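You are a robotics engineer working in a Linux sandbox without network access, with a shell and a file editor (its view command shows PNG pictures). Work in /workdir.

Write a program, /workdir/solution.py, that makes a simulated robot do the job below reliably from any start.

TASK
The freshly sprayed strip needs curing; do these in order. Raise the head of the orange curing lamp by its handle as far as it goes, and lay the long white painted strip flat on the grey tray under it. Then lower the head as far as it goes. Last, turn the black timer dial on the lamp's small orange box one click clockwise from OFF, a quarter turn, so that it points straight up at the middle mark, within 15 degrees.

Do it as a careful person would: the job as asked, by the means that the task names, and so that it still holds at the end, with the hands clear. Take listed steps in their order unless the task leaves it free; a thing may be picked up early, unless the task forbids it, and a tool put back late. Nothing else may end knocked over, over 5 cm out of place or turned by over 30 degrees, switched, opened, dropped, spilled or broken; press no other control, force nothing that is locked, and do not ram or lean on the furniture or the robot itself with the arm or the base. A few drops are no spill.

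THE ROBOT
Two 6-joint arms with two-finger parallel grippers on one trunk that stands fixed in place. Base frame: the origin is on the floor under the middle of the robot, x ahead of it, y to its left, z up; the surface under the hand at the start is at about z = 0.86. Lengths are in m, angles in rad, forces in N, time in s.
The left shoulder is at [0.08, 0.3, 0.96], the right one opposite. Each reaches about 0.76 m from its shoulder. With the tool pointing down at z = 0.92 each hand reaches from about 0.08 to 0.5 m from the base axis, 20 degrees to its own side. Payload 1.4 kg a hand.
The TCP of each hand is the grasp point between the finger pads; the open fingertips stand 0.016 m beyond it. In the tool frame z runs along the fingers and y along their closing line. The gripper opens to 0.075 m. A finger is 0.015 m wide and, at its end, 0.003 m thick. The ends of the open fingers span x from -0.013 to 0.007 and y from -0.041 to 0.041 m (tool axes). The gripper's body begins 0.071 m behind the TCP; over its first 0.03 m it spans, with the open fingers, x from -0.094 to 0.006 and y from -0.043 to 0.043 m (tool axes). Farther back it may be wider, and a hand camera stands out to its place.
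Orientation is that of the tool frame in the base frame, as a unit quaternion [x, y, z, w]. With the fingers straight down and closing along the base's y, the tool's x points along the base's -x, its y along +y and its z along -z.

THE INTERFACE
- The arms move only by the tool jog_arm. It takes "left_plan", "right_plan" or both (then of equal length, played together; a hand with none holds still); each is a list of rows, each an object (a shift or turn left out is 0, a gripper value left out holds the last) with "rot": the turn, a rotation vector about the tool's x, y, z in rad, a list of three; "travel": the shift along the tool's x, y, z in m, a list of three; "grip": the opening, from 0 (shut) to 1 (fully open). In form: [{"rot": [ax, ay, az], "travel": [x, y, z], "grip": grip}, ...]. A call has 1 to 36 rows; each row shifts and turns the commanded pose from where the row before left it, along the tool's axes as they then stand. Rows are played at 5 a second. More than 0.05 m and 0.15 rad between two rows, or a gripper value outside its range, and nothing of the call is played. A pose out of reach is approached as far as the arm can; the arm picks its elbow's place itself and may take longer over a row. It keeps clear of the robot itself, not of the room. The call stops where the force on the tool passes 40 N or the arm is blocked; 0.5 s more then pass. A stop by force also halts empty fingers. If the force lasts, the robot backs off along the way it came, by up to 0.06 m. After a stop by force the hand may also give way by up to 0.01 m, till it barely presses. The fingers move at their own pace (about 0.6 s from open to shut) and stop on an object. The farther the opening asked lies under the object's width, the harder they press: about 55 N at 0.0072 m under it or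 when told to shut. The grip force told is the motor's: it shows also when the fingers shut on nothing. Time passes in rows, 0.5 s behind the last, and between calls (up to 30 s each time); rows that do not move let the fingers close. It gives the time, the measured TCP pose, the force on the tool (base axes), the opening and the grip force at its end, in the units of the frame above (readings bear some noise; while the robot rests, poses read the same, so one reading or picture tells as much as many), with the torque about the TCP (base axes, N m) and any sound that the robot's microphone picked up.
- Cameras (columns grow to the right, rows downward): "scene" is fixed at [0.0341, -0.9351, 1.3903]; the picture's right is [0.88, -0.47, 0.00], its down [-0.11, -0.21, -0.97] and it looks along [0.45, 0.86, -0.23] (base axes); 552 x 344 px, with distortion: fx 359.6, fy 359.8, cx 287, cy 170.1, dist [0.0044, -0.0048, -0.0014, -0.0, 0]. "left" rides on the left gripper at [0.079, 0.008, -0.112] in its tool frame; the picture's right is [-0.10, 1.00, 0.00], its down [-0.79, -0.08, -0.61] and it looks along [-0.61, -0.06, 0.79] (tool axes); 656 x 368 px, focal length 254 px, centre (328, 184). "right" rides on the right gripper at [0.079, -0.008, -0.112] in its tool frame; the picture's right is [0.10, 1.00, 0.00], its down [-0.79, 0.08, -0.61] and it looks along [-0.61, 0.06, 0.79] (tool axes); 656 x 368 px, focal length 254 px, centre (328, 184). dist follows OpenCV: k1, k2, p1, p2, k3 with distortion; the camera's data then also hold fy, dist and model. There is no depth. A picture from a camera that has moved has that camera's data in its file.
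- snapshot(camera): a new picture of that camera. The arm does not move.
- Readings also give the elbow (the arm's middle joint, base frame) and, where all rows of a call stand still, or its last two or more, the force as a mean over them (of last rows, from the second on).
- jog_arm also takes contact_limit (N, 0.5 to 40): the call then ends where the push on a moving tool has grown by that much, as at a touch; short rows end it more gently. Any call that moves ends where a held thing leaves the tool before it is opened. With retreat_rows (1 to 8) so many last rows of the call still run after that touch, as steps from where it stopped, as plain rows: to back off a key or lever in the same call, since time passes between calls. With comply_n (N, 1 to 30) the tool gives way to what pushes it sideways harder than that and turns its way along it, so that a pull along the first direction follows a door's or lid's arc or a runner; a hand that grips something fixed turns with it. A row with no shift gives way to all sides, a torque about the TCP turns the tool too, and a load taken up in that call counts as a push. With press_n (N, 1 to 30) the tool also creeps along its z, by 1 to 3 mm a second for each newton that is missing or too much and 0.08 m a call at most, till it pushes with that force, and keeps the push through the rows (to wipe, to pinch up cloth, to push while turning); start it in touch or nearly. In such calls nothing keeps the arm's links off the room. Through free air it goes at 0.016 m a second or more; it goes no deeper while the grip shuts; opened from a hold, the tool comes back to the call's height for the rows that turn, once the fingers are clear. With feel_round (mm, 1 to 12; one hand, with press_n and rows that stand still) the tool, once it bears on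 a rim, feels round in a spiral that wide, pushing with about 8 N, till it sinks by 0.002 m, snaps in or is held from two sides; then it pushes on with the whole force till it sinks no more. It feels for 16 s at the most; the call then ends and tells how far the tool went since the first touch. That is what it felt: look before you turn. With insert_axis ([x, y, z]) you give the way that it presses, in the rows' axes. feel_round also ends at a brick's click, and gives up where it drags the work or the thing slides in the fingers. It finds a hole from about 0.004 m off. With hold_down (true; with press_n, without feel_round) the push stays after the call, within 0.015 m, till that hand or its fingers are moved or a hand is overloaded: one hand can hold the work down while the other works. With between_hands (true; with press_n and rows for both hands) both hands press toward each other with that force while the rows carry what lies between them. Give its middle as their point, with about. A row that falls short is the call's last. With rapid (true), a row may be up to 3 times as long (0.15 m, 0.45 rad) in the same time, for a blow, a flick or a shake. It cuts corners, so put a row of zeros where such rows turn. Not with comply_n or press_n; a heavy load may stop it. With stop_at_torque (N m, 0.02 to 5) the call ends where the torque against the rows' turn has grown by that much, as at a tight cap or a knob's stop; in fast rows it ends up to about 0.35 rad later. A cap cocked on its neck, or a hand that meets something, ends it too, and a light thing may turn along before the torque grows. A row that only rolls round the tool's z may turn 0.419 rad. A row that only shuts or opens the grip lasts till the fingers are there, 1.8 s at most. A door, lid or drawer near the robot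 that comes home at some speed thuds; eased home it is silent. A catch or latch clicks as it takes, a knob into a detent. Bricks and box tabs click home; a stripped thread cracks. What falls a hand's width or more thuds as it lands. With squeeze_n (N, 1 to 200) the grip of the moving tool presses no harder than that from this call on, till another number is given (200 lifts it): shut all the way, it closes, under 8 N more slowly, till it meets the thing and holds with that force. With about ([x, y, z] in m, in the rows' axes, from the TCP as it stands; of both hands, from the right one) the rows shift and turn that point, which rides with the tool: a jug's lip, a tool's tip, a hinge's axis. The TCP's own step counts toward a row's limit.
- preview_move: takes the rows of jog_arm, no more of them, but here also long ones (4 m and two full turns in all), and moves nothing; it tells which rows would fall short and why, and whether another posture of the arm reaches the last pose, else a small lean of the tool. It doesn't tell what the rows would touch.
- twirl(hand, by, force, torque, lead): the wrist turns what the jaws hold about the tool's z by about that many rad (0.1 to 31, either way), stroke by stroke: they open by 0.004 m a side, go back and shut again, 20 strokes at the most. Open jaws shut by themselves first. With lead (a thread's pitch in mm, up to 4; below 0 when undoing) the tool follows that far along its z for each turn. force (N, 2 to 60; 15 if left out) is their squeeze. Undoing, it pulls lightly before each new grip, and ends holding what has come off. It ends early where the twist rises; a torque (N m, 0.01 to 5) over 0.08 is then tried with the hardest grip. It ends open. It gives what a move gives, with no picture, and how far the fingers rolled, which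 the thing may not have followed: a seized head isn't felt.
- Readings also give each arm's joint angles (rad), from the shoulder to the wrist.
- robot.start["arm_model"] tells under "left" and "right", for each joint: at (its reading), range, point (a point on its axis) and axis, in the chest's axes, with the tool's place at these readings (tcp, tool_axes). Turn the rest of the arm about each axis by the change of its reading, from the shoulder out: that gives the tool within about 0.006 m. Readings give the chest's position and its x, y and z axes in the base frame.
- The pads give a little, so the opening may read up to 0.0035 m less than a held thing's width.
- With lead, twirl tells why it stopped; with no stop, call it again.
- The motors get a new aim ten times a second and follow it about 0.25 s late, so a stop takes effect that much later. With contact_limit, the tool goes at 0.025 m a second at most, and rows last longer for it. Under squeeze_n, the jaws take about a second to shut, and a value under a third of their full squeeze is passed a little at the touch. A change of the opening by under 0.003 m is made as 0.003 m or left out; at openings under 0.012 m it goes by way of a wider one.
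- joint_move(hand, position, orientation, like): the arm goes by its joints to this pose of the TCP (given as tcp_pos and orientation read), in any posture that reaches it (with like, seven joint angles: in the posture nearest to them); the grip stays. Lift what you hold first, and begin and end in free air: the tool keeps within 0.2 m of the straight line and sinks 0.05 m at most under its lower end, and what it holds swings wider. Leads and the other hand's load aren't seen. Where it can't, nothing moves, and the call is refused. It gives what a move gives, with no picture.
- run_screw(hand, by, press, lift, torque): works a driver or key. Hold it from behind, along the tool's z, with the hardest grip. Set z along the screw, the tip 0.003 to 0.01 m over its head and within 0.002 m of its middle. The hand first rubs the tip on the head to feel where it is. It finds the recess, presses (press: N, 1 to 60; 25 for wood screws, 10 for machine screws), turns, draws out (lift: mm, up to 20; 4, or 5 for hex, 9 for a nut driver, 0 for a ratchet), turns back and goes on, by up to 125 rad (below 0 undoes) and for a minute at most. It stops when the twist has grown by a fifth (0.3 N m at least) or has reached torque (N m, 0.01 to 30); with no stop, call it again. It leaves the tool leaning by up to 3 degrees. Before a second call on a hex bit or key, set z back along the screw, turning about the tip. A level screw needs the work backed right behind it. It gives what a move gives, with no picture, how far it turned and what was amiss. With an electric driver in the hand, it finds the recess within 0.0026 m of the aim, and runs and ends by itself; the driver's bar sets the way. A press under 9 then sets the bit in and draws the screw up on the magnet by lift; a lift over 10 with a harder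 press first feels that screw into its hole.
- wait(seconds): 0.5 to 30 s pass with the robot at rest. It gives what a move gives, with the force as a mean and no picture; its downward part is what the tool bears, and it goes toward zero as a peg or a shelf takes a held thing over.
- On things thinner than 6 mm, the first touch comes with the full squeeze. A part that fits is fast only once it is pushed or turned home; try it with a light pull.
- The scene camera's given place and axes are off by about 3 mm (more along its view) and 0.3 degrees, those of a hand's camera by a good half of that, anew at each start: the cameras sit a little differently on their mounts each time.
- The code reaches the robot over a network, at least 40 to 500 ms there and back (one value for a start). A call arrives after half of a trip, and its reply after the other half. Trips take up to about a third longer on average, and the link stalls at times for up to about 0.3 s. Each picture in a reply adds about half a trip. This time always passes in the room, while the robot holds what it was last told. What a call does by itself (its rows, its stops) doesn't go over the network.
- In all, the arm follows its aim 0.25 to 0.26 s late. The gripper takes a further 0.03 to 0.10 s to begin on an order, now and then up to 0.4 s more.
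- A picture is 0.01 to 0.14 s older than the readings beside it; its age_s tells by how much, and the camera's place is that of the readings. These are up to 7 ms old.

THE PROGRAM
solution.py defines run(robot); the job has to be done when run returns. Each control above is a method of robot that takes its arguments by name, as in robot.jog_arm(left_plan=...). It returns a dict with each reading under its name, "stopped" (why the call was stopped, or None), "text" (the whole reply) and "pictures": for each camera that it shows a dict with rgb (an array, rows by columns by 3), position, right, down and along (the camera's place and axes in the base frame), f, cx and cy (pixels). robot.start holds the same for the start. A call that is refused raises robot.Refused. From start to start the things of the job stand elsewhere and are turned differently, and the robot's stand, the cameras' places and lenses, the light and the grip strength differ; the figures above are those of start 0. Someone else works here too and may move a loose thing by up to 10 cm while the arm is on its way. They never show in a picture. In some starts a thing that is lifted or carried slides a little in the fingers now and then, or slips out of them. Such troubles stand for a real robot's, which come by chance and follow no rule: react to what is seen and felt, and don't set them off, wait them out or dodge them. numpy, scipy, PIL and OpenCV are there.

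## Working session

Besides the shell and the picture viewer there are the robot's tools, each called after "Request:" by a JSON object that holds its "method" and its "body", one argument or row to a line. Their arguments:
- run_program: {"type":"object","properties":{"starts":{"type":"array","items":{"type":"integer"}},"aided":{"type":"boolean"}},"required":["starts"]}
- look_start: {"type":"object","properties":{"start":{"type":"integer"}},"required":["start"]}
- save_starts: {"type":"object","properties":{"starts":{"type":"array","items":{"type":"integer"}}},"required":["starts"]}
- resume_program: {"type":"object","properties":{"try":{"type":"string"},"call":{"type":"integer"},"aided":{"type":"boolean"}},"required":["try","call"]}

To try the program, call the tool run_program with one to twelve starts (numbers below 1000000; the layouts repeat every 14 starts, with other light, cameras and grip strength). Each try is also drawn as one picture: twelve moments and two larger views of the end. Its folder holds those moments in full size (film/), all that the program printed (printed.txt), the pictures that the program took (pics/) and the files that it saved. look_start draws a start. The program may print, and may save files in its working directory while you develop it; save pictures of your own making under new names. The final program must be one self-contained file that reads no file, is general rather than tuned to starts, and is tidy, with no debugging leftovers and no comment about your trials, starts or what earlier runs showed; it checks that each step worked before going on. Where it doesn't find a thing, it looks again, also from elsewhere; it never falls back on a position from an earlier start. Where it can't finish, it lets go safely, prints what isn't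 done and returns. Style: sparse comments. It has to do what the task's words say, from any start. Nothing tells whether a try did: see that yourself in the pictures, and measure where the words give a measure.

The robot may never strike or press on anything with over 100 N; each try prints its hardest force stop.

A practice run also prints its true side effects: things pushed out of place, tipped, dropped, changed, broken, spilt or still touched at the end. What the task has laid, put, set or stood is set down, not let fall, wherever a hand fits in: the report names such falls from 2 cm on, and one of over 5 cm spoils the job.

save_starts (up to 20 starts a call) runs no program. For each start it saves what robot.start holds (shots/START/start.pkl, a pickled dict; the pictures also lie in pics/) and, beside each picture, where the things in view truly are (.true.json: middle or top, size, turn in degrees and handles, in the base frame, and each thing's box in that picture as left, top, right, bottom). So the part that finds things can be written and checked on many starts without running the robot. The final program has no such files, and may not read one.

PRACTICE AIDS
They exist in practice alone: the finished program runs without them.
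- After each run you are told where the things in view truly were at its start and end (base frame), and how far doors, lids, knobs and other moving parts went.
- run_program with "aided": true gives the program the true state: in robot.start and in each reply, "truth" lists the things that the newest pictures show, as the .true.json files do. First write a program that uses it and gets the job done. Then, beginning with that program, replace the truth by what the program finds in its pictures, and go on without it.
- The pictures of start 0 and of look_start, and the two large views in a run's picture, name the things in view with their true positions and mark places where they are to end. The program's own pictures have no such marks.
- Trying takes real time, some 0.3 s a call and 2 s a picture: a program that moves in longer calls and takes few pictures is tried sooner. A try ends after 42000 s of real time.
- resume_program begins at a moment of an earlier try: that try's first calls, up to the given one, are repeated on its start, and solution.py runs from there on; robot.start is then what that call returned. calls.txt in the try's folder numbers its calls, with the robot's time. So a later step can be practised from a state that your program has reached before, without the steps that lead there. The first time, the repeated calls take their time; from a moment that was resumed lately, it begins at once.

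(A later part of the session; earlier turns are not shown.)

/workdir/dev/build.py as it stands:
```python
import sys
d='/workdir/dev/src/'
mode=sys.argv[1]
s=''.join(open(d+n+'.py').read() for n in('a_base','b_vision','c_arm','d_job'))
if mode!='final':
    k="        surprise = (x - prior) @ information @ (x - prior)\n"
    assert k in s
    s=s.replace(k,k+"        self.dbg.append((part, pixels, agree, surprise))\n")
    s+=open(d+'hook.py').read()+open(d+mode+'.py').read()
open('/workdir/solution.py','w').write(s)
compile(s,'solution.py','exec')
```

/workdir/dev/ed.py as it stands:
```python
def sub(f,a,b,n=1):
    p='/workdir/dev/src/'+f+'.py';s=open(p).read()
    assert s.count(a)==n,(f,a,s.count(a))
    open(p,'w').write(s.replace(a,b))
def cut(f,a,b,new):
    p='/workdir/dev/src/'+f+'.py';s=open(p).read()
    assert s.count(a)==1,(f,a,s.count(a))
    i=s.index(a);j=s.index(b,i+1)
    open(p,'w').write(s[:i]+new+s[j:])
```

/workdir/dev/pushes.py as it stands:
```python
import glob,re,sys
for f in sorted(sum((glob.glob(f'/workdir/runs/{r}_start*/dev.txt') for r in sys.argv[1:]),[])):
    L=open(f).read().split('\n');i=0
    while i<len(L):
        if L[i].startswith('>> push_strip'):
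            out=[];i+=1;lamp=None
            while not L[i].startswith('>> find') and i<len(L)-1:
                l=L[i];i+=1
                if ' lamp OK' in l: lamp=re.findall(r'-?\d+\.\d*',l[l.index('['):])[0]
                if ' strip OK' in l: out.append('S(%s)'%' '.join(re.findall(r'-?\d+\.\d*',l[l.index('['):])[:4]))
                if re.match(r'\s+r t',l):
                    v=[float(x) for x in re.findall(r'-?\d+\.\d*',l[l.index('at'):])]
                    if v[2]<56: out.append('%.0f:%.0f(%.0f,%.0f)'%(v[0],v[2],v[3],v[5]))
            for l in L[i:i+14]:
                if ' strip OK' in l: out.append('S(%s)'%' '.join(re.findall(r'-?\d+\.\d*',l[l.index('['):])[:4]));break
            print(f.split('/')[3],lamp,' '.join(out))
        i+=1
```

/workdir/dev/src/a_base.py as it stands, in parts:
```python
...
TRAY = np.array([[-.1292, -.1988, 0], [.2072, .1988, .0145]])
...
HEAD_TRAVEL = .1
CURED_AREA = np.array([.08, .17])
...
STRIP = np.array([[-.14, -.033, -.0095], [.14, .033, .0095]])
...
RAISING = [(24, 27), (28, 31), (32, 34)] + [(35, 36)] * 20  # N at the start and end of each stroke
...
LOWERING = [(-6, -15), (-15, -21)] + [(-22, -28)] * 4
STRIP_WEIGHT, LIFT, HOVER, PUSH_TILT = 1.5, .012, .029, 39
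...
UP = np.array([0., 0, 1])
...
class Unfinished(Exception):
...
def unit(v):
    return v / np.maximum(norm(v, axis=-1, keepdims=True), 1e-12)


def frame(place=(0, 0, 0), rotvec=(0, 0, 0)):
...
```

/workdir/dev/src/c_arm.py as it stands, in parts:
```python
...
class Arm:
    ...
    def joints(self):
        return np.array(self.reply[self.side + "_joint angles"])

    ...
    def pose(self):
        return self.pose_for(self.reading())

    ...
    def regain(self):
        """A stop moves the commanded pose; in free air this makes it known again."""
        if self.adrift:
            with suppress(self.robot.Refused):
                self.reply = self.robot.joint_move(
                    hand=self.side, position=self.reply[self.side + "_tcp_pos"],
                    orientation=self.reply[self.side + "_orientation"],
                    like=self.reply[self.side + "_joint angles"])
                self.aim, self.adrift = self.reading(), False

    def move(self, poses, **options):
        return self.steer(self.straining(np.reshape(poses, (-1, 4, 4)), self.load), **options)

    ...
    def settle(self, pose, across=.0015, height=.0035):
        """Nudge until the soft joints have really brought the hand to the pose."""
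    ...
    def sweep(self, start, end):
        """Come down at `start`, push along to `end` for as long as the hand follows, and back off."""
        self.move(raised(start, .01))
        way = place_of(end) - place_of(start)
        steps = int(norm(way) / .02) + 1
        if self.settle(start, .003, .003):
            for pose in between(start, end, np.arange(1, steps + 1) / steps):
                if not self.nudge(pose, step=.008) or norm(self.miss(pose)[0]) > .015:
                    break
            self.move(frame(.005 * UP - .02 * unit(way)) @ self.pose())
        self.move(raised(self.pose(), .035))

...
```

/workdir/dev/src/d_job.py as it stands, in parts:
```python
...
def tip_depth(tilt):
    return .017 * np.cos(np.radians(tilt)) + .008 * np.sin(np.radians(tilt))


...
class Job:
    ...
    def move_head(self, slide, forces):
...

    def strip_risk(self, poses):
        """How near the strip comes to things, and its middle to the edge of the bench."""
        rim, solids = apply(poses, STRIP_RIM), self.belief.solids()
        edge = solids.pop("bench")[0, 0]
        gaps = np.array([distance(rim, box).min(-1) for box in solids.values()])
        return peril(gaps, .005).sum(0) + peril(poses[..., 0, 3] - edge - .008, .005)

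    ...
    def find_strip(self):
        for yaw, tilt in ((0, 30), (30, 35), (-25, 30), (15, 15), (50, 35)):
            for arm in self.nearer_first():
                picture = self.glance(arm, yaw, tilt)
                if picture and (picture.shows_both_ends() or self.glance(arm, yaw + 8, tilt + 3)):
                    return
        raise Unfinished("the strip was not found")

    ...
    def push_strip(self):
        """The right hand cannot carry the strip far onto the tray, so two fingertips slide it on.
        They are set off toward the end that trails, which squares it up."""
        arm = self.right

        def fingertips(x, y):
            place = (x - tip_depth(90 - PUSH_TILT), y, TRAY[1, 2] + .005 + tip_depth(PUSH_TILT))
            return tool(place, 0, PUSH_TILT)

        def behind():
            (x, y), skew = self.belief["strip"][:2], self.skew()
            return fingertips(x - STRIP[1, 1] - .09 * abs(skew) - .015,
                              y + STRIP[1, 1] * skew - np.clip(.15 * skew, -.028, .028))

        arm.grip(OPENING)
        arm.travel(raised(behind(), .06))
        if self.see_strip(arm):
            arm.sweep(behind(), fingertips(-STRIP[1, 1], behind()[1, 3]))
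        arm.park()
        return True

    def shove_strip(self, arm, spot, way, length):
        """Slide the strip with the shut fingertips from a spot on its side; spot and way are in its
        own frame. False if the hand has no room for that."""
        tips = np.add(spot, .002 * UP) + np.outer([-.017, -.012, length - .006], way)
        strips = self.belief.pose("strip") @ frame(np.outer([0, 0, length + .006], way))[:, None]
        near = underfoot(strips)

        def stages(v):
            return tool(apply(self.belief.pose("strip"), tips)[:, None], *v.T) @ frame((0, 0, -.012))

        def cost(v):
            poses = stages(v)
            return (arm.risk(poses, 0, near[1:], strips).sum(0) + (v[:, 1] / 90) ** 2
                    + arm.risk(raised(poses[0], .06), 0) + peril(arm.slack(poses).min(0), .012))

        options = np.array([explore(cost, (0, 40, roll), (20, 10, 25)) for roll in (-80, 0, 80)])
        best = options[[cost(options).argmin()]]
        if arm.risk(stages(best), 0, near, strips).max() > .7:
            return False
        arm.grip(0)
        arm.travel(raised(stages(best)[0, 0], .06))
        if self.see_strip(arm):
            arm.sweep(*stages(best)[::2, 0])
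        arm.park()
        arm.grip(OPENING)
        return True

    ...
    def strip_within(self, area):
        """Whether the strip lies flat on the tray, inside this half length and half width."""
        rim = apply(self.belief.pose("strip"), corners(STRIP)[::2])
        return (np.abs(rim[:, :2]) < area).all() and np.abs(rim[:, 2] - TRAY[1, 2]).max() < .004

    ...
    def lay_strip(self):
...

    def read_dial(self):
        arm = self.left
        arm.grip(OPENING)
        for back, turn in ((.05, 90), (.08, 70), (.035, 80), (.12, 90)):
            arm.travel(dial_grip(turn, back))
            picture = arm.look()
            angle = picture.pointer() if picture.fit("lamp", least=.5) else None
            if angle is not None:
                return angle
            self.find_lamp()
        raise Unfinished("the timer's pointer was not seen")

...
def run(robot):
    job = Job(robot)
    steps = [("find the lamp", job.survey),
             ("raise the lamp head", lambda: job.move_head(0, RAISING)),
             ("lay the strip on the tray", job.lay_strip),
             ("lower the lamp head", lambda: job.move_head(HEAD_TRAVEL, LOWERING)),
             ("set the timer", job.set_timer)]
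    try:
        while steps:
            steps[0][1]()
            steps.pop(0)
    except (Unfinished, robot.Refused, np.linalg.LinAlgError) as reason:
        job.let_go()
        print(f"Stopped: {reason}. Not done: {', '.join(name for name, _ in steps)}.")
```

```bash
cd /workdir/dev; cp -r src src_019; cat > e20.py <<'E'
from ed import *
sub('c_arm','''        if self.settle(start, .003, .003):
            for pose''','''        if self.settle(start, .003, .003) and self.move(start):
            for pose''')
sub('c_arm','self.move(frame(.005 * UP - .02 * unit(way)) @ self.pose())','self.move(frame(.01 * UP - .02 * unit(way)) @ self.pose())')
sub('c_arm','''                    orientation=self.reply[self.side + "_orientation"],
                    like=self.reply[self.side + "_joint angles"])''','''                    orientation=self.reply[self.side + "_orientation"], like=self.joints().tolist())''')
sub('d_job','''        def fingertips(x, y):
            place = (x - tip_depth(90 - PUSH_TILT), y, TRAY[1, 2] + .005 + tip_depth(PUSH_TILT))''','''        def fingertips(x, y, gap):
            place = (x - tip_depth(90 - PUSH_TILT), y, TRAY[1, 2] + gap + tip_depth(PUSH_TILT))''')
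sub('d_job','np.clip(.15 * skew, -.028, .028))','np.clip(.15 * skew, -.028, .028), .003)')
sub('d_job','fingertips(-STRIP[1, 1], behind()[1, 3]))','fingertips(-STRIP[1, 1], behind()[1, 3], .001))')
sub('d_job','np.add(spot, .002 * UP)','np.add(spot, .004 * UP)')
sub('d_job','''    def read_dial(self):''','''    def lower_head(self):
        for _ in range(3):
            laid = self.belief["strip"][:3].copy()
            self.move_head(HEAD_TRAVEL, LOWERING)
            self.find_strip()
            if self.strip_within(CURED_AREA) or norm(self.belief["strip"][:3] - laid) < .01:
                return
            self.raise_head()
            self.lay_strip()
        raise Unfinished("the strip does not stay under the head")

    def read_dial(self):''')
sub('d_job','''    def strip_risk(self, poses):''','''    def raise_head(self):
        self.move_head(0, RAISING)

    def strip_risk(self, poses):''')
sub('d_job','lambda: job.move_head(0, RAISING))','job.raise_head)')
sub('d_job','lambda: job.move_head(HEAD_TRAVEL, LOWERING))','job.lower_head)')
E
python3 e20.py && python3 build.py x4 && echo ok
```

```text
ok
```

Request:
{"method": "run_program", "body": {
  "starts": [14,15,16,19,20,24,25],
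  "aided": true
}}

```text
start 14: the program ran to its end; ended at 259 s after 123 calls; force stops 0; side effects: none; picture: runs/020_start14/film.png
truly, at the start (base frame, m): curing lamp head middle [0.679, -0.22, 1.206], slid to 0.055 (shut 0.0, open 0.1); sprayed toe strip middle [0.551, 0.237, 0.869], turned 140.0 degrees; curing tray top [0.64, -0.22, 0.875], turned -90.0 degrees; curing timer middle [0.509, 0.037, 0.92], turned to -0.0 degrees (shut 0.0, open 180.0); mixer stop button middle [0.481, 0.43, 0.967], slid to -0.0 (shut 0.0, open 0.004); bare filler strip middle [0.56, -0.56, 0.869], turned -180.0 degrees; curing lamp middle [0.68, -0.164, 1.127], turned -90.0 degrees; paint mixer middle [0.64, 0.52, 0.995], turned -90.0 degrees; standoff drawer middle [0.573, -0.5, 0.674], slid to 0.0 (shut 0.0, open 0.32); brush drawer middle [0.573, 0.1, 0.674], slid to 0.0 (shut 0.0, open 0.32); paint mixer lid middle [0.678, 0.52, 1.14], turned to -0.0 degrees (shut 0.0, open 100.0); booth fan switch middle [0.429, -0.713, 1.025], turned to 0.0 degrees (shut 0.0, open 90.0)
truly, at the end (base frame, m): curing lamp head middle [0.679, -0.22, 1.161], slid to 0.1 (shut 0.0, open 0.1); sprayed toe strip middle [0.637, -0.214, 0.884], turned 90.0 degrees; curing tray top [0.64, -0.22, 0.875], turned -90.0 degrees; curing timer middle [0.509, 0.037, 0.92], turned to 88.4 degrees (shut 0.0, open 180.0); curing lamp middle [0.68, -0.164, 1.127], turned -90.0 degrees
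truly, parts that move: curing lamp head slides from 0 (shut) to 100 (open) mm: 55 at the start, 0 to 100 on the way, 100 at the end; curing timer turns from 0 (shut) to 180 (open) degrees: -0 at the start, -0 to 88.6 on the way, 88.4 at the end; mixer stop button slides from 0 (shut) to 4 (open) mm: -0 at the start, -0 to -0 on the way, -0 at the end; standoff drawer slides from 0 (shut) to 320 (open) mm: 0 at the start, 0 to 0 on the way, 0 at the end; brush drawer slides from 0 (shut) to 320 (open) mm: 0 at the start, 0 to 0 on the way, 0 at the end; paint mixer lid turns from 0 (shut) to 100 (open) degrees: -0 at the start, -0 to -0 on the way, -0 at the end; booth fan switch turns from 0 (shut) to 90 (open) degrees: 0 at the start, 0 to 0 on the way, 0 at the end; mixer start button slides from 0 (shut) to 4 (open) mm: -0 at the start, -0 to -0 on the way, -0 at the end

start 15: the program ran to its end; ended at 239 s after 127 calls; force stops 0; side effects: none; picture: runs/020_start15/film.png
truly, at the start (base frame, m): curing lamp head middle [0.629, -0.22, 1.206], slid to 0.055 (shut 0.0, open 0.1); sprayed toe strip middle [0.485, 0.24, 0.869], turned -177.0 degrees; curing tray top [0.59, -0.22, 0.875], turned -90.0 degrees; curing timer middle [0.459, 0.037, 0.92], turned to -0.0 degrees (shut 0.0, open 180.0); mixer stop button middle [0.431, 0.43, 0.967], slid to -0.0 (shut 0.0, open 0.004); mixer start button middle [0.431, 0.5, 0.967], slid to -0.0 (shut 0.0, open 0.004); bare filler strip middle [0.51, -0.56, 0.869], turned -180.0 degrees; curing lamp middle [0.63, -0.164, 1.127], turned -90.0 degrees; standoff drawer middle [0.523, -0.5, 0.674], slid to 0.0 (shut 0.0, open 0.32); brush drawer middle [0.523, 0.1, 0.674], slid to 0.0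 (shut 0.0, open 0.32); mix time dial middle [0.442, 0.62, 0.988], turned to 60.0 degrees (shut 0.0, open 120.0); paint mixer middle [0.59, 0.52, 0.995], turned -90.0 degrees; spray button middle [0.385, -0.713, 0.93], slid to -0.0 (shut 0.0, open 0.004)
truly, at the end (base frame, m): curing lamp head middle [0.629, -0.22, 1.161], slid to 0.1 (shut 0.0, open 0.1); sprayed toe strip middle [0.586, -0.217, 0.884], turned 90.0 degrees; curing tray top [0.59, -0.22, 0.875], turned -90.0 degrees; curing timer middle [0.459, 0.037, 0.92], turned to 88.6 degrees (shut 0.0, open 180.0); mixer stop button middle [0.431, 0.43, 0.967], slid to -0.0 (shut 0.0, open 0.004); mixer start button middle [0.431, 0.5, 0.967], slid to -0.0 (shut 0.0, open 0.004); curing lamp middle [0.63, -0.164, 1.127], turned -90.0 degrees; mix time dial middle [0.442, 0.62, 0.988], turned to 60.0 degrees (shut 0.0, open 120.0); bare filler strip middle [0.51, -0.56, 0.869], turned -180.0 degrees; paint mixer middle [0.59, 0.52, 0.995], turned -90.0 degrees; paint mixer lid middle [0.628, 0.52, 1.14], turned to -0.0 degrees (shut 0.0, open 100.0)
truly, parts that move: curing lamp head slides from 0 (shut) to 100 (open) mm: 55 at the start, 0 to 100 on the way, 100 at the end; curing timer turns from 0 (shut) to 180 (open) degrees: -0 at the start, -0 to 88.8 on the way, 88.6 at the end; mixer stop button slides from 0 (shut) to 4 (open) mm: -0 at the start, -0 to -0 on the way, -0 at the end; mixer start button slides from 0 (shut) to 4 (open) mm: -0 at the start, -0 to -0 on the way, -0 at the end; standoff drawer slides from 0 (shut) to 320 (open) mm: 0 at the start, 0 to 0 on the way, 0 at the end; brush drawer slides from 0 (shut) to 320 (open) mm: 0 at the start, 0 to 0 on the way, 0 at the end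; mix time dial turns from 0 (shut) to 120 (open) degrees: 60 at the start, 60 to 60 on the way, 60 at the end; spray button slides from 0 (shut) to 4 (open) mm: -0 at the start, -0 to -0 on the way, -0 at the end

start 16: the program ran to its end; ended at 308 s after 171 calls; force stops 6, the hardest at 40 N; side effects: none; picture: runs/020_start16/film.png
truly, at the start (base frame, m): curing lamp head middle [0.729, -0.17, 1.206], slid to 0.055 (shut 0.0, open 0.1); sprayed toe strip middle [0.6, 0.257, 0.869], turned -10.0 degrees; curing timer middle [0.559, 0.087, 0.92], turned to -0.0 degrees (shut 0.0, open 180.0); mixer stop button middle [0.531, 0.48, 0.967], slid to -0.0 (shut 0.0, open 0.004); mixer start button middle [0.531, 0.55, 0.967], slid to -0.0 (shut 0.0, open 0.004); bare filler strip middle [0.61, -0.51, 0.869], turned -180.0 degrees; brush drawer middle [0.623, 0.15, 0.674], slid to 0.0 (shut 0.0, open 0.32); standoff drawer middle [0.623, -0.45, 0.674], slid to 0.0 (shut 0.0, open 0.32); spray button middle [0.485, -0.663, 0.93], slid to -0.0 (shut 0.0, open 0.004); booth fan switch middle [0.479, -0.663, 1.025], turned to 0.0 degrees (shut 0.0, open 90.0); curing lamp middle [0.73, -0.114, 1.127], turned -90.0 degrees; paint mixer middle [0.69, 0.57, 0.995], turned -90.0 degrees; mix time dial middle [0.542, 0.67, 0.988], turned to 60.0 degrees (shut 0.0, open 120.0)
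truly, at the end (base frame, m): curing lamp head middle [0.729, -0.17, 1.161], slid to 0.1 (shut 0.0, open 0.1); sprayed toe strip middle [0.687, -0.156, 0.884], turned -90.0 degrees; curing tray top [0.69, -0.17, 0.875], turned -90.0 degrees; curing timer middle [0.559, 0.087, 0.92], turned to 87.8 degrees (shut 0.0, open 180.0); mixer stop button middle [0.531, 0.48, 0.967], slid to -0.0 (shut 0.0, open 0.004); mixer start button middle [0.531, 0.55, 0.967], slid to -0.0 (shut 0.0, open 0.004)
truly, parts that move: curing lamp head slides from 0 (shut) to 100 (open) mm: 55 at the start, 2.4 to 100 on the way, 100 at the end; curing timer turns from 0 (shut) to 180 (open) degrees: -0 at the start, -0 to 88.1 on the way, 87.8 at the end; mixer stop button slides from 0 (shut) to 4 (open) mm: -0 at the start, -0 to -0 on the way, -0 at the end; mixer start button slides from 0 (shut) to 4 (open) mm: -0 at the start, -0 to -0 on the way, -0 at the end; brush drawer slides from 0 (shut) to 320 (open) mm: 0 at the start, 0 to 0 on the way, 0 at the end; standoff drawer slides from 0 (shut) to 320 (open) mm: 0 at the start, 0 to 0 on the way, 0 at the end; spray button slides from 0 (shut) to 4 (open) mm: -0 at the start, -0 to -0 on the way, -0 at the end; booth fan switch turns from 0 (shut) to 90 (open) degrees: 0 at the start, 0 to 0 on the way, 0 at the end

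start 19: the program ran to its end; ended at 299 s after 147 calls; force stops 2, the hardest at 40 N; side effects: none; picture: runs/020_start19/film.png
truly, at the start (base frame, m): curing lamp head middle [0.729, -0.17, 1.206], slid to 0.055 (shut 0.0, open 0.1); sprayed toe strip middle [0.552, 0.29, 0.869], turned 15.0 degrees; curing tray top [0.69, -0.17, 0.875], turned -90.0 degrees; curing timer middle [0.559, 0.087, 0.92], turned to -0.0 degrees (shut 0.0, open 180.0); bare filler strip middle [0.61, -0.51, 0.869], turned -180.0 degrees; standoff drawer middle [0.623, -0.45, 0.674], slid to 0.0 (shut 0.0, open 0.32); brush drawer middle [0.623, 0.15, 0.674], slid to 0.0 (shut 0.0, open 0.32); booth fan switch middle [0.479, -0.663, 1.025], turned to 0.0 degrees (shut 0.0, open 90.0); curing lamp middle [0.73, -0.114, 1.127], turned -90.0 degrees; paint mixer middle [0.69, 0.57, 0.995], turned -90.0 degrees
truly, at the end (base frame, m): curing lamp head middle [0.729, -0.17, 1.161], slid to 0.1 (shut 0.0, open 0.1); sprayed toe strip middle [0.686, -0.159, 0.884], turned -90.0 degrees; curing tray top [0.69, -0.17, 0.875], turned -90.0 degrees; curing timer middle [0.559, 0.087, 0.92], turned to 88.2 degrees (shut 0.0, open 180.0)
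truly, parts that move: curing lamp head slides from 0 (shut) to 100 (open) mm: 55 at the start, 0.1 to 100 on the way, 100 at the end; curing timer turns from 0 (shut) to 180 (open) degrees: -0 at the start, -0 to 88.3 on the way, 88.2 at the end; standoff drawer slides from 0 (shut) to 320 (open) mm: 0 at the start, 0 to 0 on the way, 0 at the end; brush drawer slides from 0 (shut) to 320 (open) mm: 0 at the start, 0 to 0 on the way, 0 at the end; booth fan switch turns from 0 (shut) to 90 (open) degrees: 0 at the start, 0 to 0 on the way, 0 at the end; mixer stop button slides from 0 (shut) to 4 (open) mm: -0 at the start, -0 to -0 on the way, -0 at the end; mixer start button slides from 0 (shut) to 4 (open) mm: -0 at the start, -0 to -0 on the way, -0 at the end; mix time dial turns from 0 (shut) to 120 (open) degrees: 60 at the start, 60 to 60 on the way, 60 at the end

start 20: the program ran to its end; ended at 243 s after 130 calls; force stops 3, the hardest at 40 N; side effects: none; picture: runs/020_start20/film.png
truly, at the start (base frame, m): curing lamp head middle [0.679, -0.17, 1.206], slid to 0.055 (shut 0.0, open 0.1); sprayed toe strip middle [0.618, 0.284, 0.869], turned -163.0 degrees; curing tray top [0.64, -0.17, 0.875], turned -90.0 degrees; curing timer middle [0.509, 0.087, 0.92], turned to -0.0 degrees (shut 0.0, open 180.0); bare filler strip middle [0.56, -0.51, 0.869], turned -180.0 degrees; standoff drawer middle [0.573, -0.45, 0.674], slid to 0.0 (shut 0.0, open 0.32); brush drawer middle [0.573, 0.15, 0.674], slid to 0.0 (shut 0.0, open 0.32); curing lamp middle [0.68, -0.114, 1.127], turned -90.0 degrees; paint mixer middle [0.64, 0.57, 0.995], turned -90.0 degrees; booth fan switch middle [0.429, -0.663, 1.025], turned to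 0.0 degrees (shut 0.0, open 90.0)
truly, at the end (base frame, m): curing lamp head middle [0.679, -0.17, 1.161], slid to 0.1 (shut 0.0, open 0.1); sprayed toe strip middle [0.639, -0.164, 0.884], turned 90.0 degrees; curing tray top [0.64, -0.17, 0.875], turned -90.0 degrees; curing timer middle [0.509, 0.087, 0.92], turned to 87.9 degrees (shut 0.0, open 180.0); bare filler strip middle [0.56, -0.51, 0.869], turned -180.0 degrees; curing lamp middle [0.68, -0.114, 1.127], turned -90.0 degrees; booth fan switch middle [0.429, -0.663, 1.025], turned to 0.0 degrees (shut 0.0, open 90.0)
truly, parts that move: curing lamp head slides from 0 (shut) to 100 (open) mm: 55 at the start, 0.3 to 100 on the way, 100 at the end; curing timer turns from 0 (shut) to 180 (open) degrees: -0 at the start, -0 to 88.2 on the way, 87.9 at the end; standoff drawer slides from 0 (shut) to 320 (open) mm: 0 at the start, 0 to 0 on the way, 0 at the end; brush drawer slides from 0 (shut) to 320 (open) mm: 0 at the start, 0 to 0 on the way, 0 at the end; booth fan switch turns from 0 (shut) to 90 (open) degrees: 0 at the start, 0 to 0 on the way, 0 at the end; mixer stop button slides from 0 (shut) to 4 (open) mm: -0 at the start, -0 to -0 on the way, -0 at the end; mixer start button slides from 0 (shut) to 4 (open) mm: -0 at the start, -0 to -0 on the way, -0 at the end; paint mixer lid turns from 0 (shut) to 100 (open) degrees: -0 at the start, -0 to -0 on the way, -0 at the end

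start 24: the program ran to its end; ended at 256 s after 131 calls; force stops 2, the hardest at 40 N; side effects: none; picture: runs/020_start24/film.png
truly, at the start (base frame, m): curing lamp head middle [0.679, -0.22, 1.206], slid to 0.055 (shut 0.0, open 0.1); sprayed toe strip middle [0.531, 0.24, 0.869], turned 147.0 degrees; curing tray top [0.64, -0.22, 0.875], turned -90.0 degrees; curing timer middle [0.509, 0.037, 0.92], turned to -0.0 degrees (shut 0.0, open 180.0); mixer stop button middle [0.481, 0.43, 0.967], slid to -0.0 (shut 0.0, open 0.004); mixer start button middle [0.481, 0.5, 0.967], slid to -0.0 (shut 0.0, open 0.004); bare filler strip middle [0.56, -0.56, 0.869], turned -180.0 degrees; curing lamp middle [0.68, -0.164, 1.127], turned -90.0 degrees; paint mixer middle [0.64, 0.52, 0.995], turned -90.0 degrees; standoff drawer middle [0.573, -0.5, 0.674], slid to 0.0 (shut 0.0, open 0.32); brush drawer middle [0.573, 0.1, 0.674], slid to 0.0 (shut 0.0, open 0.32); mix time dial middle [0.492, 0.62, 0.988], turned to 60.0 degrees (shut 0.0, open 120.0); spray button middle [0.435, -0.713, 0.93], slid to -0.0 (shut 0.0, open 0.004); paint mixer lid middle [0.678, 0.52, 1.14], turned to -0.0 degrees (shut 0.0, open 100.0); booth fan switch middle [0.429, -0.713, 1.025], turned to 0.0 degrees (shut 0.0, open 90.0)
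truly, at the end (base frame, m): curing lamp head middle [0.679, -0.22, 1.161], slid to 0.1 (shut 0.0, open 0.1); sprayed toe strip middle [0.638, -0.214, 0.884], turned 90.0 degrees; curing tray top [0.64, -0.22, 0.875], turned -90.0 degrees; curing timer middle [0.509, 0.037, 0.92], turned to 89.2 degrees (shut 0.0, open 180.0); mixer stop button middle [0.481, 0.43, 0.967], slid to -0.0 (shut 0.0, open 0.004); mixer start button middle [0.481, 0.5, 0.967], slid to -0.0 (shut 0.0, open 0.004); curing lamp middle [0.68, -0.164, 1.127], turned -90.0 degrees; mix time dial middle [0.492, 0.62, 0.988], turned to 60.0 degrees (shut 0.0, open 120.0)
truly, parts that move: curing lamp head slides from 0 (shut) to 100 (open) mm: 55 at the start, 0.8 to 100 on the way, 100 at the end; curing timer turns from 0 (shut) to 180 (open) degrees: -0 at the start, -0 to 89.4 on the way, 89.2 at the end; mixer stop button slides from 0 (shut) to 4 (open) mm: -0 at the start, -0 to -0 on the way, -0 at the end; mixer start button slides from 0 (shut) to 4 (open) mm: -0 at the start, -0 to -0 on the way, -0 at the end; standoff drawer slides from 0 (shut) to 320 (open) mm: 0 at the start, 0 to 0 on the way, 0 at the end; brush drawer slides from 0 (shut) to 320 (open) mm: 0 at the start, 0 to 0 on the way, 0 at the end; mix time dial turns from 0 (shut) to 120 (open) degrees: 60 at the start, 60 to 60 on the way, 60 at the end; spray button slides from 0 (shut) to 4 (open) mm: -0 at the start, -0 to -0 on the way, -0 at the end

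start 25: the program ran to its end; ended at 373 s after 214 calls; force stops 4, the hardest at 40 N; side effects: none; picture: runs/020_start25/film.png
truly, at the start (base frame, m): curing lamp head middle [0.729, -0.22, 1.206], slid to 0.055 (shut 0.0, open 0.1); sprayed toe strip middle [0.687, 0.215, 0.869], turned -167.0 degrees; curing tray top [0.69, -0.22, 0.875], turned -90.0 degrees; curing timer middle [0.559, 0.037, 0.92], turned to -0.0 degrees (shut 0.0, open 180.0); bare filler strip middle [0.61, -0.56, 0.869], turned -180.0 degrees; brush drawer middle [0.623, 0.1, 0.674], slid to 0.0 (shut 0.0, open 0.32); standoff drawer middle [0.623, -0.5, 0.674], slid to 0.0 (shut 0.0, open 0.32); curing lamp middle [0.73, -0.164, 1.127], turned -90.0 degrees; paint mixer middle [0.69, 0.52, 0.995], turned -90.0 degrees
truly, at the end (base frame, m): curing lamp head middle [0.729, -0.22, 1.161], slid to 0.1 (shut 0.0, open 0.1); sprayed toe strip middle [0.708, -0.23, 0.884], turned 70.0 degrees; curing tray top [0.69, -0.22, 0.875], turned -90.0 degrees; curing timer middle [0.559, 0.037, 0.92], turned to 88.8 degrees (shut 0.0, open 180.0); mixer stop button middle [0.531, 0.43, 0.967], slid to -0.0 (shut 0.0, open 0.004); mixer start button middle [0.531, 0.5, 0.967], slid to -0.0 (shut 0.0, open 0.004)
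truly, parts that move: curing lamp head slides from 0 (shut) to 100 (open) mm: 55 at the start, 0 to 100 on the way, 100 at the end; curing timer turns from 0 (shut) to 180 (open) degrees: -0 at the start, -0 to 89.1 on the way, 88.8 at the end; brush drawer slides from 0 (shut) to 320 (open) mm: 0 at the start, 0 to 0 on the way, 0 at the end; standoff drawer slides from 0 (shut) to 320 (open) mm: 0 at the start, 0 to 0 on the way, 0 at the end; mixer stop button slides from 0 (shut) to 4 (open) mm: -0 at the start, -0 to -0 on the way, -0 at the end; mixer start button slides from 0 (shut) to 4 (open) mm: -0 at the start, -0 to -0 on the way, -0 at the end; paint mixer lid turns from 0 (shut) to 100 (open) degrees: -0 at the start, -0 to -0 on the way, -0 at the end; mix time dial turns from 0 (shut) to 120 (open) degrees: 60 at the start, 60 to 60 on the way, 60 at the end
```

```bash
cd /workdir/dev; python3 summ.py 020; python3 pushes.py 020; awk '/>> move_head/{n++} n==1' ../runs/020_start16/dev.txt | awk '/>> find_strip/{exit} 1' | cut -c1-190
```

```text
start14 MOVE h [6: -89 457 10 -40°] carry(3,30) [10: -203 138 9 -89°] carry(-7,31) [14: -87 4 24 88°] PUSH [16: -2 5 24 -90°] MOVE h [20: -1 5 24 -90°] READ -2 READ 88
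start15 MOVE h [6: -104 460 10 2°] carry(-6,27) [10: -198 110 9 -89°] carry(-5,29) TAKEFAIL [12: -178 47 9 -90°] carry(-4,30) [16: -53 2 24 -91°] PUSH [18: -3 3 24 -90°] MOVE h [22: -2 3 24 -90°] READ 0 READ 88
start16 MOVE h <stopped in row 13 (right hand): > h <stopped in row 12 (right hand): > h <stopped in row 11 (right hand): > h <stopped in row 10 (right hand): > h <stopped in row 10 (right hand): > h <stopped in row 10 (right hand): > h <stopped in row 10 (right hand): > h <stopped in row 10 (right hand): > h <stopped in row 10 (right hand): > h <stopped in row 10 (right hand): > h <stopped in row 10 (right hand): > h <stopped in row 10 (right hand): > h <stopped in row 10 (right hand): > h <stopped in row 10 (right hand): > h <stopped in row 10 (right hand): > h <stopped in row 10 (right hand): > h <stopped in row 10 (right hand): > h <stopped in row 11 (right hand): > h <stopped in row 10 (right hand): > h <stopped in row 10 (right hand): > h <stopped in row 7 (right hand): t> h <stopped in row 10 (right hand): > h <stopped in row 10 (right hand): > [6: -88 426 9 -10°] carry(-13,33) [10: -205 126 9 -89°] carry(-32,39) [14: -103 17 24 78°] PUSH [16: -2 14 24 -90°] MOVE h [20: -2 15 24 -90°] READ 2 READ 86
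start19 MOVE h <stopped in row 22 (right hand): > h <stopped in row 12 (right hand): > [6: -137 460 10 15°] carry(-18,35) !8:strip q0.30 s2 !9:strip q0.34 s2 TAKEFAIL [10: -112 385 9 14°] carry(-21,36) [14: -212 129 9 -89°] carry(-42,40) [18: -103 17 24 74°] PUSH [20: -2 12 24 -90°] MOVE h [24: -3 12 24 -90°] READ 2 READ 88
start20 MOVE h <stopped in row 24 (right hand): > h <stopped in row 11 (right hand): > h <stopped in row 12 (right hand): > [6: -21 454 9 17°] carry(-19,34) [10: -202 102 9 -89°] carry(-13,35) [14: -95 5 24 85°] PUSH [16: -0 6 24 -90°] MOVE h [20: 0 6 24 -90°] READ 2 READ 87
start24 MOVE h <stopped in row 24 (right hand): > h <stopped in row 12 (right hand): > [6: -109 461 9 -33°] carry(-10,31) [10: -203 123 9 -89°] carry(-9,35) [14: -99 6 24 84°] PUSH [16: -1 6 24 -90°] MOVE h [20: -1 6 24 -90°] READ 0 READ 90
start25 MOVE h <stopped in row 13 (right hand): > h <stopped in row 13 (right hand): > h <stopped in row 12 (right hand): > h <stopped in row 11 (right hand): > h <stopped in row 10 (right hand): > h <stopped in row 10 (right hand): > h <stopped in row 10 (right hand): > h <stopped in row 10 (right hand): > h <stopped in row 10 (right hand): > h <stopped in row 10 (right hand): > h <stopped in row 11 (right hand): > h <stopped in row 11 (right hand): > h <stopped in row 10 (right hand): > h <stopped in row 11 (right hand): > h <stopped in row 11 (right hand): > h <stopped in row 10 (right hand): > h <stopped in row 11 (right hand): > h <stopped in row 13 (right hand): > h <stopped in row 11 (right hand): > !6:mixer q0.84 s1 [6: -2 434 10 13°] carry(-47,39) [10: -205 101 9 -88°] carry(-24,38) [14: -103 15 24 77°] PUSH [16: -10 -83 24 70°] SHOVE [18: 13 -24 24 70°] SHOVE [20: 19 -10 24 70°] MOVE h [24: 18 -10 24 70°] READ -2 READ 90
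020_start14 641. S(-88.5 4. 23.9 87.4) -156:51(1,5) -157:35(1,5) -159:34(-1,-1) -139:39(-1,2) -127:31(-6,-2) -106:33(-9,-4) -85:37(-8,-2) -66:35(-6,-1) -50:34(-6,-1) -70:37(-0,-8) S(-1.6 5.3 23.7 -89.9)
020_start15 591.4 S(-53.3 2.1 23.7 -91.3) -118:52(2,6) -120:34(2,5) -121:34(-1,-2) -102:39(-1,2) -90:31(-6,-1) -68:34(-6,-1) -50:34(-6,-0) -66:45(4,-0) S(-2.7 3. 23.7 -89.7)
020_start16 691.1 S(-104.4 16.5 24. 77.6) -187:54(2,8) -190:35(1,7) -190:35(-2,-1) -168:39(-0,3) -154:33(-5,1) -129:36(-5,2) -110:35(-5,2) -91:34(-7,2) -68:36(-4,4) -51:33(-5,4) -71:36(-0,-8) S(-2.4 14.5 23.9 -89.9)
020_start19 690.3 S(-103.7 16.5 24. 73.6) -195:52(-1,6) -195:35(-1,5) -196:35(-2,-1) -176:40(-2,3) -162:33(-6,1) -140:34(-6,0) -123:35(-6,0) -104:34(-7,-0) -86:36(-7,2) -68:34(-7,2) -50:33(-7,1) -70:33(0,-10) S(-2. 11.7 23.6 -89.7)
020_start20 641.6 S(-96. 4.8 23.9 84.8) -168:51(1,5) -169:35(1,4) -169:35(0,-1) -150:38(-1,2) -135:32(-6,-1) -111:34(-8,-2) -90:35(-8,-2) -69:34(-7,-2) -49:36(-6,1) -68:38(0,-8) S(-0.1 6. 23.8 -89.9)
020_start24 640.5 S(-99.4 5. 24. 83.5) -174:52(1,6) -176:33(-1,3) -176:34(-1,-2) -157:39(-2,2) -144:32(-6,-2) -122:36(-7,-0) -105:34(-9,-1) -84:35(-7,-0) -68:34(-7,-1) -49:34(-6,-0) -68:39(1,-6) S(-1. 5.5 23.8 -89.8)
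020_start25 690.8 S(-103.5 14.3 24.1 77.3) -188:55(0,9) -188:36(-0,9) -189:37(-0,1) -170:39(-1,4) -148:36(-0,4) -130:36(-2,5) -109:36(-2,7) -94:32(-6,4) -71:33(-7,3) -47:34(-5,4) -68:40(-1,-5) S(-9.8 -83.1 23.9 70.5)
>> move_head
  r t11.0 n3 at [-399.4  -81.6  216.3] lag [ 1.1 -1.3 -2.6] [-0.   0.5  0.1] F [-0.8 -1.3 -2.2] w45.0  
  r t13.0 n7 at [-261.5   -1.9  317.2] lag [-1.6 -1.8 -2.8] [ 0.1  0.5 -0.1] F [-2.5 -2.4 -3.8] w45.0  
    pic 3 lamp OK q0.93 n124 s5 [ 690.5 -162.5  862. ] [1.]
    pic 3 head OK q0.97 n67 s1 [55.1] []
  r t19.3 n15 at [-167.1   19.8  341.8] lag [-2.1 -2.5  2. ] [ 0.1  0.2 -0.3] F [-1.2 -1.7  0.1] w45.0  
    pic 4 lamp OK q0.91 n100 s3 [ 688.  -164.5  859.7] [0.9]
    pic 4 head OK q1.00 n26 s2 [54.8] []
  r t21.0 n2 at [-151.2   25.4  339. ] lag [-3.3  0.5  0.7] [0.  0.2 0.1] F [-1.7 -1.6 -0.9] w45.0  
  r t22.0 n2 at [-149.8   22.8  339.1] lag [-3.1  0.9  0.9] [-0.2  0.3  0.2] F [-3.8 -2.9 -2.3] w45.0  
  r t23.4 n4 at [-119.6   21.4  342.7] lag [-4.6 -1.   2.4] [ 0.2 -0.3 -0.3] F [-5.6 -3.7 -1.5] w45.0  
  r t24.4 n2 at [-115.7   24.1  339.8] lag [-5.4  0.7  2. ] [ 0.3 -0.3 -0.1] F [-4.8 -3.7 -1.2] w45.0  
  r t26.0 n3 at [-114.1   23.8  338.9] lag [-3.9  0.4  1.2] [-1.1  1.3 -0.3] F [-4.7 -1.7 -0.2] w14.0  
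>> heave
  r t29.1 n29 at [-114.9   25.2  340.4] lag [  3.1   3.5 -75.7] [-2.1  5.9 -2.3] F [ 1.9  1.  -1.4] w13.9 stopped in row 13 (right hand): the force on the tool passed its limit at 4 
  r t30.1 n2 at [-114.6   24.   341.1] lag [  2.2   1.4 -20.9] [-2.3  4.4 -1.8] F [ 4.9  2.2 -1.1] w14.0  
>> heave
  r t33.0 n29 at [-114.5   24.8  340.2] lag [  3.5   3.  -75.9] [-2.3  5.2 -1.7] F [-3.1 -2.  -3. ] w14.0 stopped in row 12 (right hand): the force on the tool passed its limit at 4 
  r t34.0 n2 at [-114.6   24.4  340.8] lag [  2.2   1.8 -20.9] [-2.3  4.8 -1.7] F [ 1.8 -0.5 -2.7] w14.0  
>> heave
  r t36.7 n29 at [-114.9   24.7  340.5] lag [  3.1   3.  -75.6] [-2.2  5.3 -1.7] F [-4.1 -3.1 -5.3] w14.0 stopped in row 11 (right hand): the arm was blocked; the commanded pose is  
  r t37.7 n2 at [-115.    24.4  341.5] lag [  1.8   1.8 -20.5] [-2.4  4.9 -1.8] F [ 2.6 -0.1 -1.7] w14.0  
>> heave
  r t40.3 n29 at [-115.1   25.6  341.8] lag [  2.9   3.8 -74.3] [-2.2  5.2 -1.6] F [-0.9 -2.9 -2.2] w14.0 stopped in row 10 (right hand): the arm was blocked; the commanded pose is  
  r t41.3 n2 at [-115.1   24.9  342.7] lag [  1.7   2.3 -20.7] [-2.3  4.6 -1.8] F [ 4.   1.2 -1.5] w14.0  
>> heave
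  r t43.8 n29 at [-115.4   24.9  342.2] lag [  2.6   3.2 -73.9] [-2.1  5.2 -1.7] F [-4.1 -5.3 -5.6] w14.0 stopped in row 10 (right hand): the arm was blocked; the commanded pose is  
  r t44.7 n2 at [-115.    23.8  342.8] lag [  1.8   1.2 -21. ] [-2.3  4.4 -1.6] F [ 0.5 -1.7 -3.5] w14.0  
>> heave
  r t47.3 n29 at [-115.6   25.4  345.6] lag [  2.4   3.6 -70.5] [-2.3  4.6 -1.3] F [-2.  -2.5 -4.5] w14.0 stopped in row 10 (right hand): the arm was blocked; the commanded pose is  
  r t48.2 n2 at [-115.3   24.3  346.8] lag [  1.6   1.8 -20.4] [-2.4  4.3 -1.5] F [-0.7 -0.4 -4.3] w14.0  
>> heave
  r t50.8 n28 at [-115.5   25.2  351. ] lag [  2.6   3.4 -65.1] [-2.3  4.3 -1.2] F [-1.  -1.5 -2.6] w14.0 stopped in row 10 (right hand): the force on the tool passed its limit at 4 
  r t51.8 n2 at [-115.1   23.9  351.9] lag [  2.    1.4 -20.7] [-2.2  4.2 -1.6] F [-8.3 -5.9 -8.1] w14.0  
>> heave
  r t54.2 n27 at [-115.7   24.9  351.8] lag [  2.4   3.2 -64.3] [-2.2  4.9 -1.5] F [-5.  -6.6 -5.3] w14.0 stopped in row 10 (right hand): the arm was blocked; the commanded pose is  
  r t55.2 n2 at [-115.7   24.3  352.8] lag [  1.5   1.9 -20.6] [-2.2  4.4 -1.7] F [ 7.5  4.4 -1.9] w14.0  
>> heave
  r t57.8 n27 at [-115.9   25.   352.5] lag [  2.2   3.3 -63.6] [-2.1  4.9 -1.6] F [-2.6 -4.  -4.6] w14.0 stopped in row 10 (right hand): the arm was blocked; the commanded pose is  
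  r t58.8 n2 at [-115.6   23.6  353.5] lag [  1.6   1.3 -20.6] [-2.3  4.5 -1.7] F [-1.6 -1.4 -5.2] w14.0  
>> heave
  r t61.3 n27 at [-116.3   25.3  353.9] lag [  1.8   3.6 -62.2] [-2.1  5.  -1.4] F [-3.6 -4.9 -5.8] w14.0 stopped in row 10 (right hand): the arm was blocked; the commanded pose is  
  r t62.3 n2 at [-115.5   23.4  354.2] lag [  1.7   1.1 -21.2] [-2.1  4.4 -1.6] F [-6.6 -4.7 -7.1] w14.0  
>> heave
  r t64.8 n27 at [-116.6   24.8  355.5] lag [  1.5   3.1 -60.6] [-2.1  4.6 -1.5] F [-1.9 -3.  -4. ] w14.0 stopped in row 10 (right hand): the arm was blocked; the commanded pose is  
  r t65.9 n2 at [-115.8   23.2  355.9] lag [  1.5   0.9 -21.1] [-2.1  4.5 -1.6] F [-9.4 -6.8 -7.3] w14.0  
>> heave
  r t68.5 n26 at [-116.6   25.   359.7] lag [  1.5   3.3 -56.4] [-2.1  4.8 -1.2] F [-1.5 -2.9 -3.3] w14.0 stopped in row 10 (right hand): the arm was blocked; the commanded pose is  
  r t69.5 n2 at [-116.1   23.4  360.3] lag [  1.2   1.1 -20.9] [-2.2  4.2 -1.3] F [-9.5 -7.5 -9.5] w14.0  
>> heave
  r t72.0 n26 at [-116.7   24.8  361.1] lag [  1.4   3.1 -55.1] [-2.1  4.5 -1.4] F [-0.5 -3.5 -2.9] w14.0 stopped in row 10 (right hand): the arm was blocked; the commanded pose is  
  r t73.0 n2 at [-116.4   23.7  361.6] lag [  1.    1.5 -20.9] [-2.1  4.1 -1.6] F [-6.9 -5.8 -6.6] w14.0  
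>> heave
  r t75.5 n25 at [-116.9   24.7  363.6] lag [  1.2   3.  -52.5] [-1.9  4.5 -1.3] F [-3.3 -5.3 -5.9] w14.0 stopped in row 10 (right hand): the arm was blocked; the commanded pose is  
  r t76.5 n2 at [-116.3   23.2  364.2] lag [  1.2   1.1 -20.9] [-2.1  4.1 -1.5] F [-3.5 -4.7 -5.3] w14.0  
>> heave
  r t79.1 n25 at [-117.3   24.7  370.4] lag [  0.9   3.  -45.7] [-2.1  4.3 -1. ] F [-2.2 -2.3 -5.1] w14.0 stopped in row 10 (right hand): the force on the tool passed its limit at 4 
  r t80.1 n2 at [-116.7   23.2  371. ] lag [  1.    1.2 -20.9] [-1.8  3.9 -1.5] F [-6.7 -3.9 -7.2] w14.0  
>> heave
  r t82.7 n24 at [-117.5   24.3  373.2] lag [  0.7   2.6 -42.9] [-1.8  4.3 -1.3] F [-3.8 -4.3 -7. ] w14.0 stopped in row 10 (right hand): the arm was blocked; the commanded pose is  
  r t83.7 n2 at [-116.8   23.9  373.8] lag [  1.    1.9 -20.8] [-1.9  3.7 -1.6] F [-10.5  -8.8  -8.8] w14.0  
>> heave
  r t86.2 n23 at [-117.7   24.6  374.6] lag [  0.5   2.9 -41.6] [-1.8  4.4 -1.5] F [-4.3 -5.5 -7.2] w14.0 stopped in row 10 (right hand): the arm was blocked; the commanded pose is  
  r t87.2 n2 at [-117.    23.3  375.3] lag [  0.8   1.3 -20.6] [-1.8  4.2 -1.6] F [-7.4 -5.5 -7.4] w14.0  
>> heave
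  r t89.9 n23 at [-118.2   24.2  381.8] lag [  0.1   2.6 -34.4] [-1.7  4.4 -1.6] F [-4.8 -6.8 -7.3] w14.0 stopped in row 11 (right hand): the arm was blocked; the commanded pose is  
  r t90.9 n2 at [-117.5   23.5  382. ] lag [  0.5   1.7 -21.1] [-1.7  3.8 -2.1] F [-7.4 -6.9 -8.8] w14.0  
>> heave
  r t93.4 n22 at [-118.4   23.9  385.5] lag [ -0.1   2.3 -30.7] [-1.6  4.3 -1.9] F [-3.5 -4.8 -5. ] w14.0 stopped in row 10 (right hand): the arm was blocked; the commanded pose is  
  r t94.4 n2 at [-117.1   23.   386.3] lag [  1.    1.3 -20.5] [-1.8  3.8 -1.9] F [-2.4 -2.7 -4.7] w14.0  
>> heave
  r t97.0 n21 at [-118.8   23.7  387. ] lag [ -0.5   2.1 -29.2] [-1.6  4.5 -1.8] F [-4.6 -6.4 -5.4] w14.0 stopped in row 10 (right hand): the arm was blocked; the commanded pose is  
  r t98.0 n2 at [-117.4   22.8  387.4] lag [  0.8   1.1 -20.8] [-1.7  4.  -2. ] F [-10.9  -8.3 -10.3] w14.0  
>> heave
  r t100.0 n21 at [-117.8   24.7  386.5] lag [  0.5   3.1 -29.6] [-1.6  4.5 -1.8] F [-3.4 -3.4 -4. ] w14.0 stopped in row 7 (right hand): the force on the tool passed its limit at 40 
  r t101.0 n2 at [-117.4   23.1  386.9] lag [  0.7   1.4 -20.9] [-1.7  4.2 -2. ] F [-11.6  -8.4  -9.4] w14.0  
>> heave
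  r t103.6 n21 at [-118.9   23.9  390.1] lag [ -0.6   2.3 -26. ] [-1.7  4.5 -1.5] F [-3.3 -5.6 -5.9] w14.0 stopped in row 10 (right hand): the arm was blocked; the commanded pose is  
  r t104.6 n2 at [-117.7   22.9  390.6] lag [  0.6   1.3 -20.8] [-1.7  3.9 -1.9] F [-8.5 -5.9 -8.1] w14.0  
>> heave
  r t107.1 n21 at [-118.3   24.1  392.8] lag [  0.    2.5 -23.3] [-1.7  4.4 -1.4] F [-4.2 -5.2 -5.3] w14.0 stopped in row 10 (right hand): the force on the tool passed its limit at 4 
  r t108.1 n2 at [-117.7   22.9  393.3] lag [  0.7   1.3 -20.8] [-1.8  3.7 -1.9] F [-8.8 -5.6 -9.1] w14.0  
  r t109.5 n3 at [-119.3   22.3  406.8] lag [-0.7  0.7 -7.4] [-0.4  0.6 -1.1] F [-2.1 -0.7 -2.6] w45.4  
  r t110.6 n3 at [-174.6   21.9  422.6] lag [-1.   0.   7.5] [ 0.  -1.9  0.5] F [5.  4.8 3.5] w45.0  
    pic 5 lamp OK q0.90 n96 s2 [ 686.6 -164.9  860.6] [0.7]
    pic 5 head OK q1.00 n25 s2 [2.7] []
  r t117.4 n17 at [-398.5  -80.5  219.7] lag [0.7 0.2 1.3] [-0.1 -0.3  0.1] F [2.1 0.3 2.9] w45.0  
```

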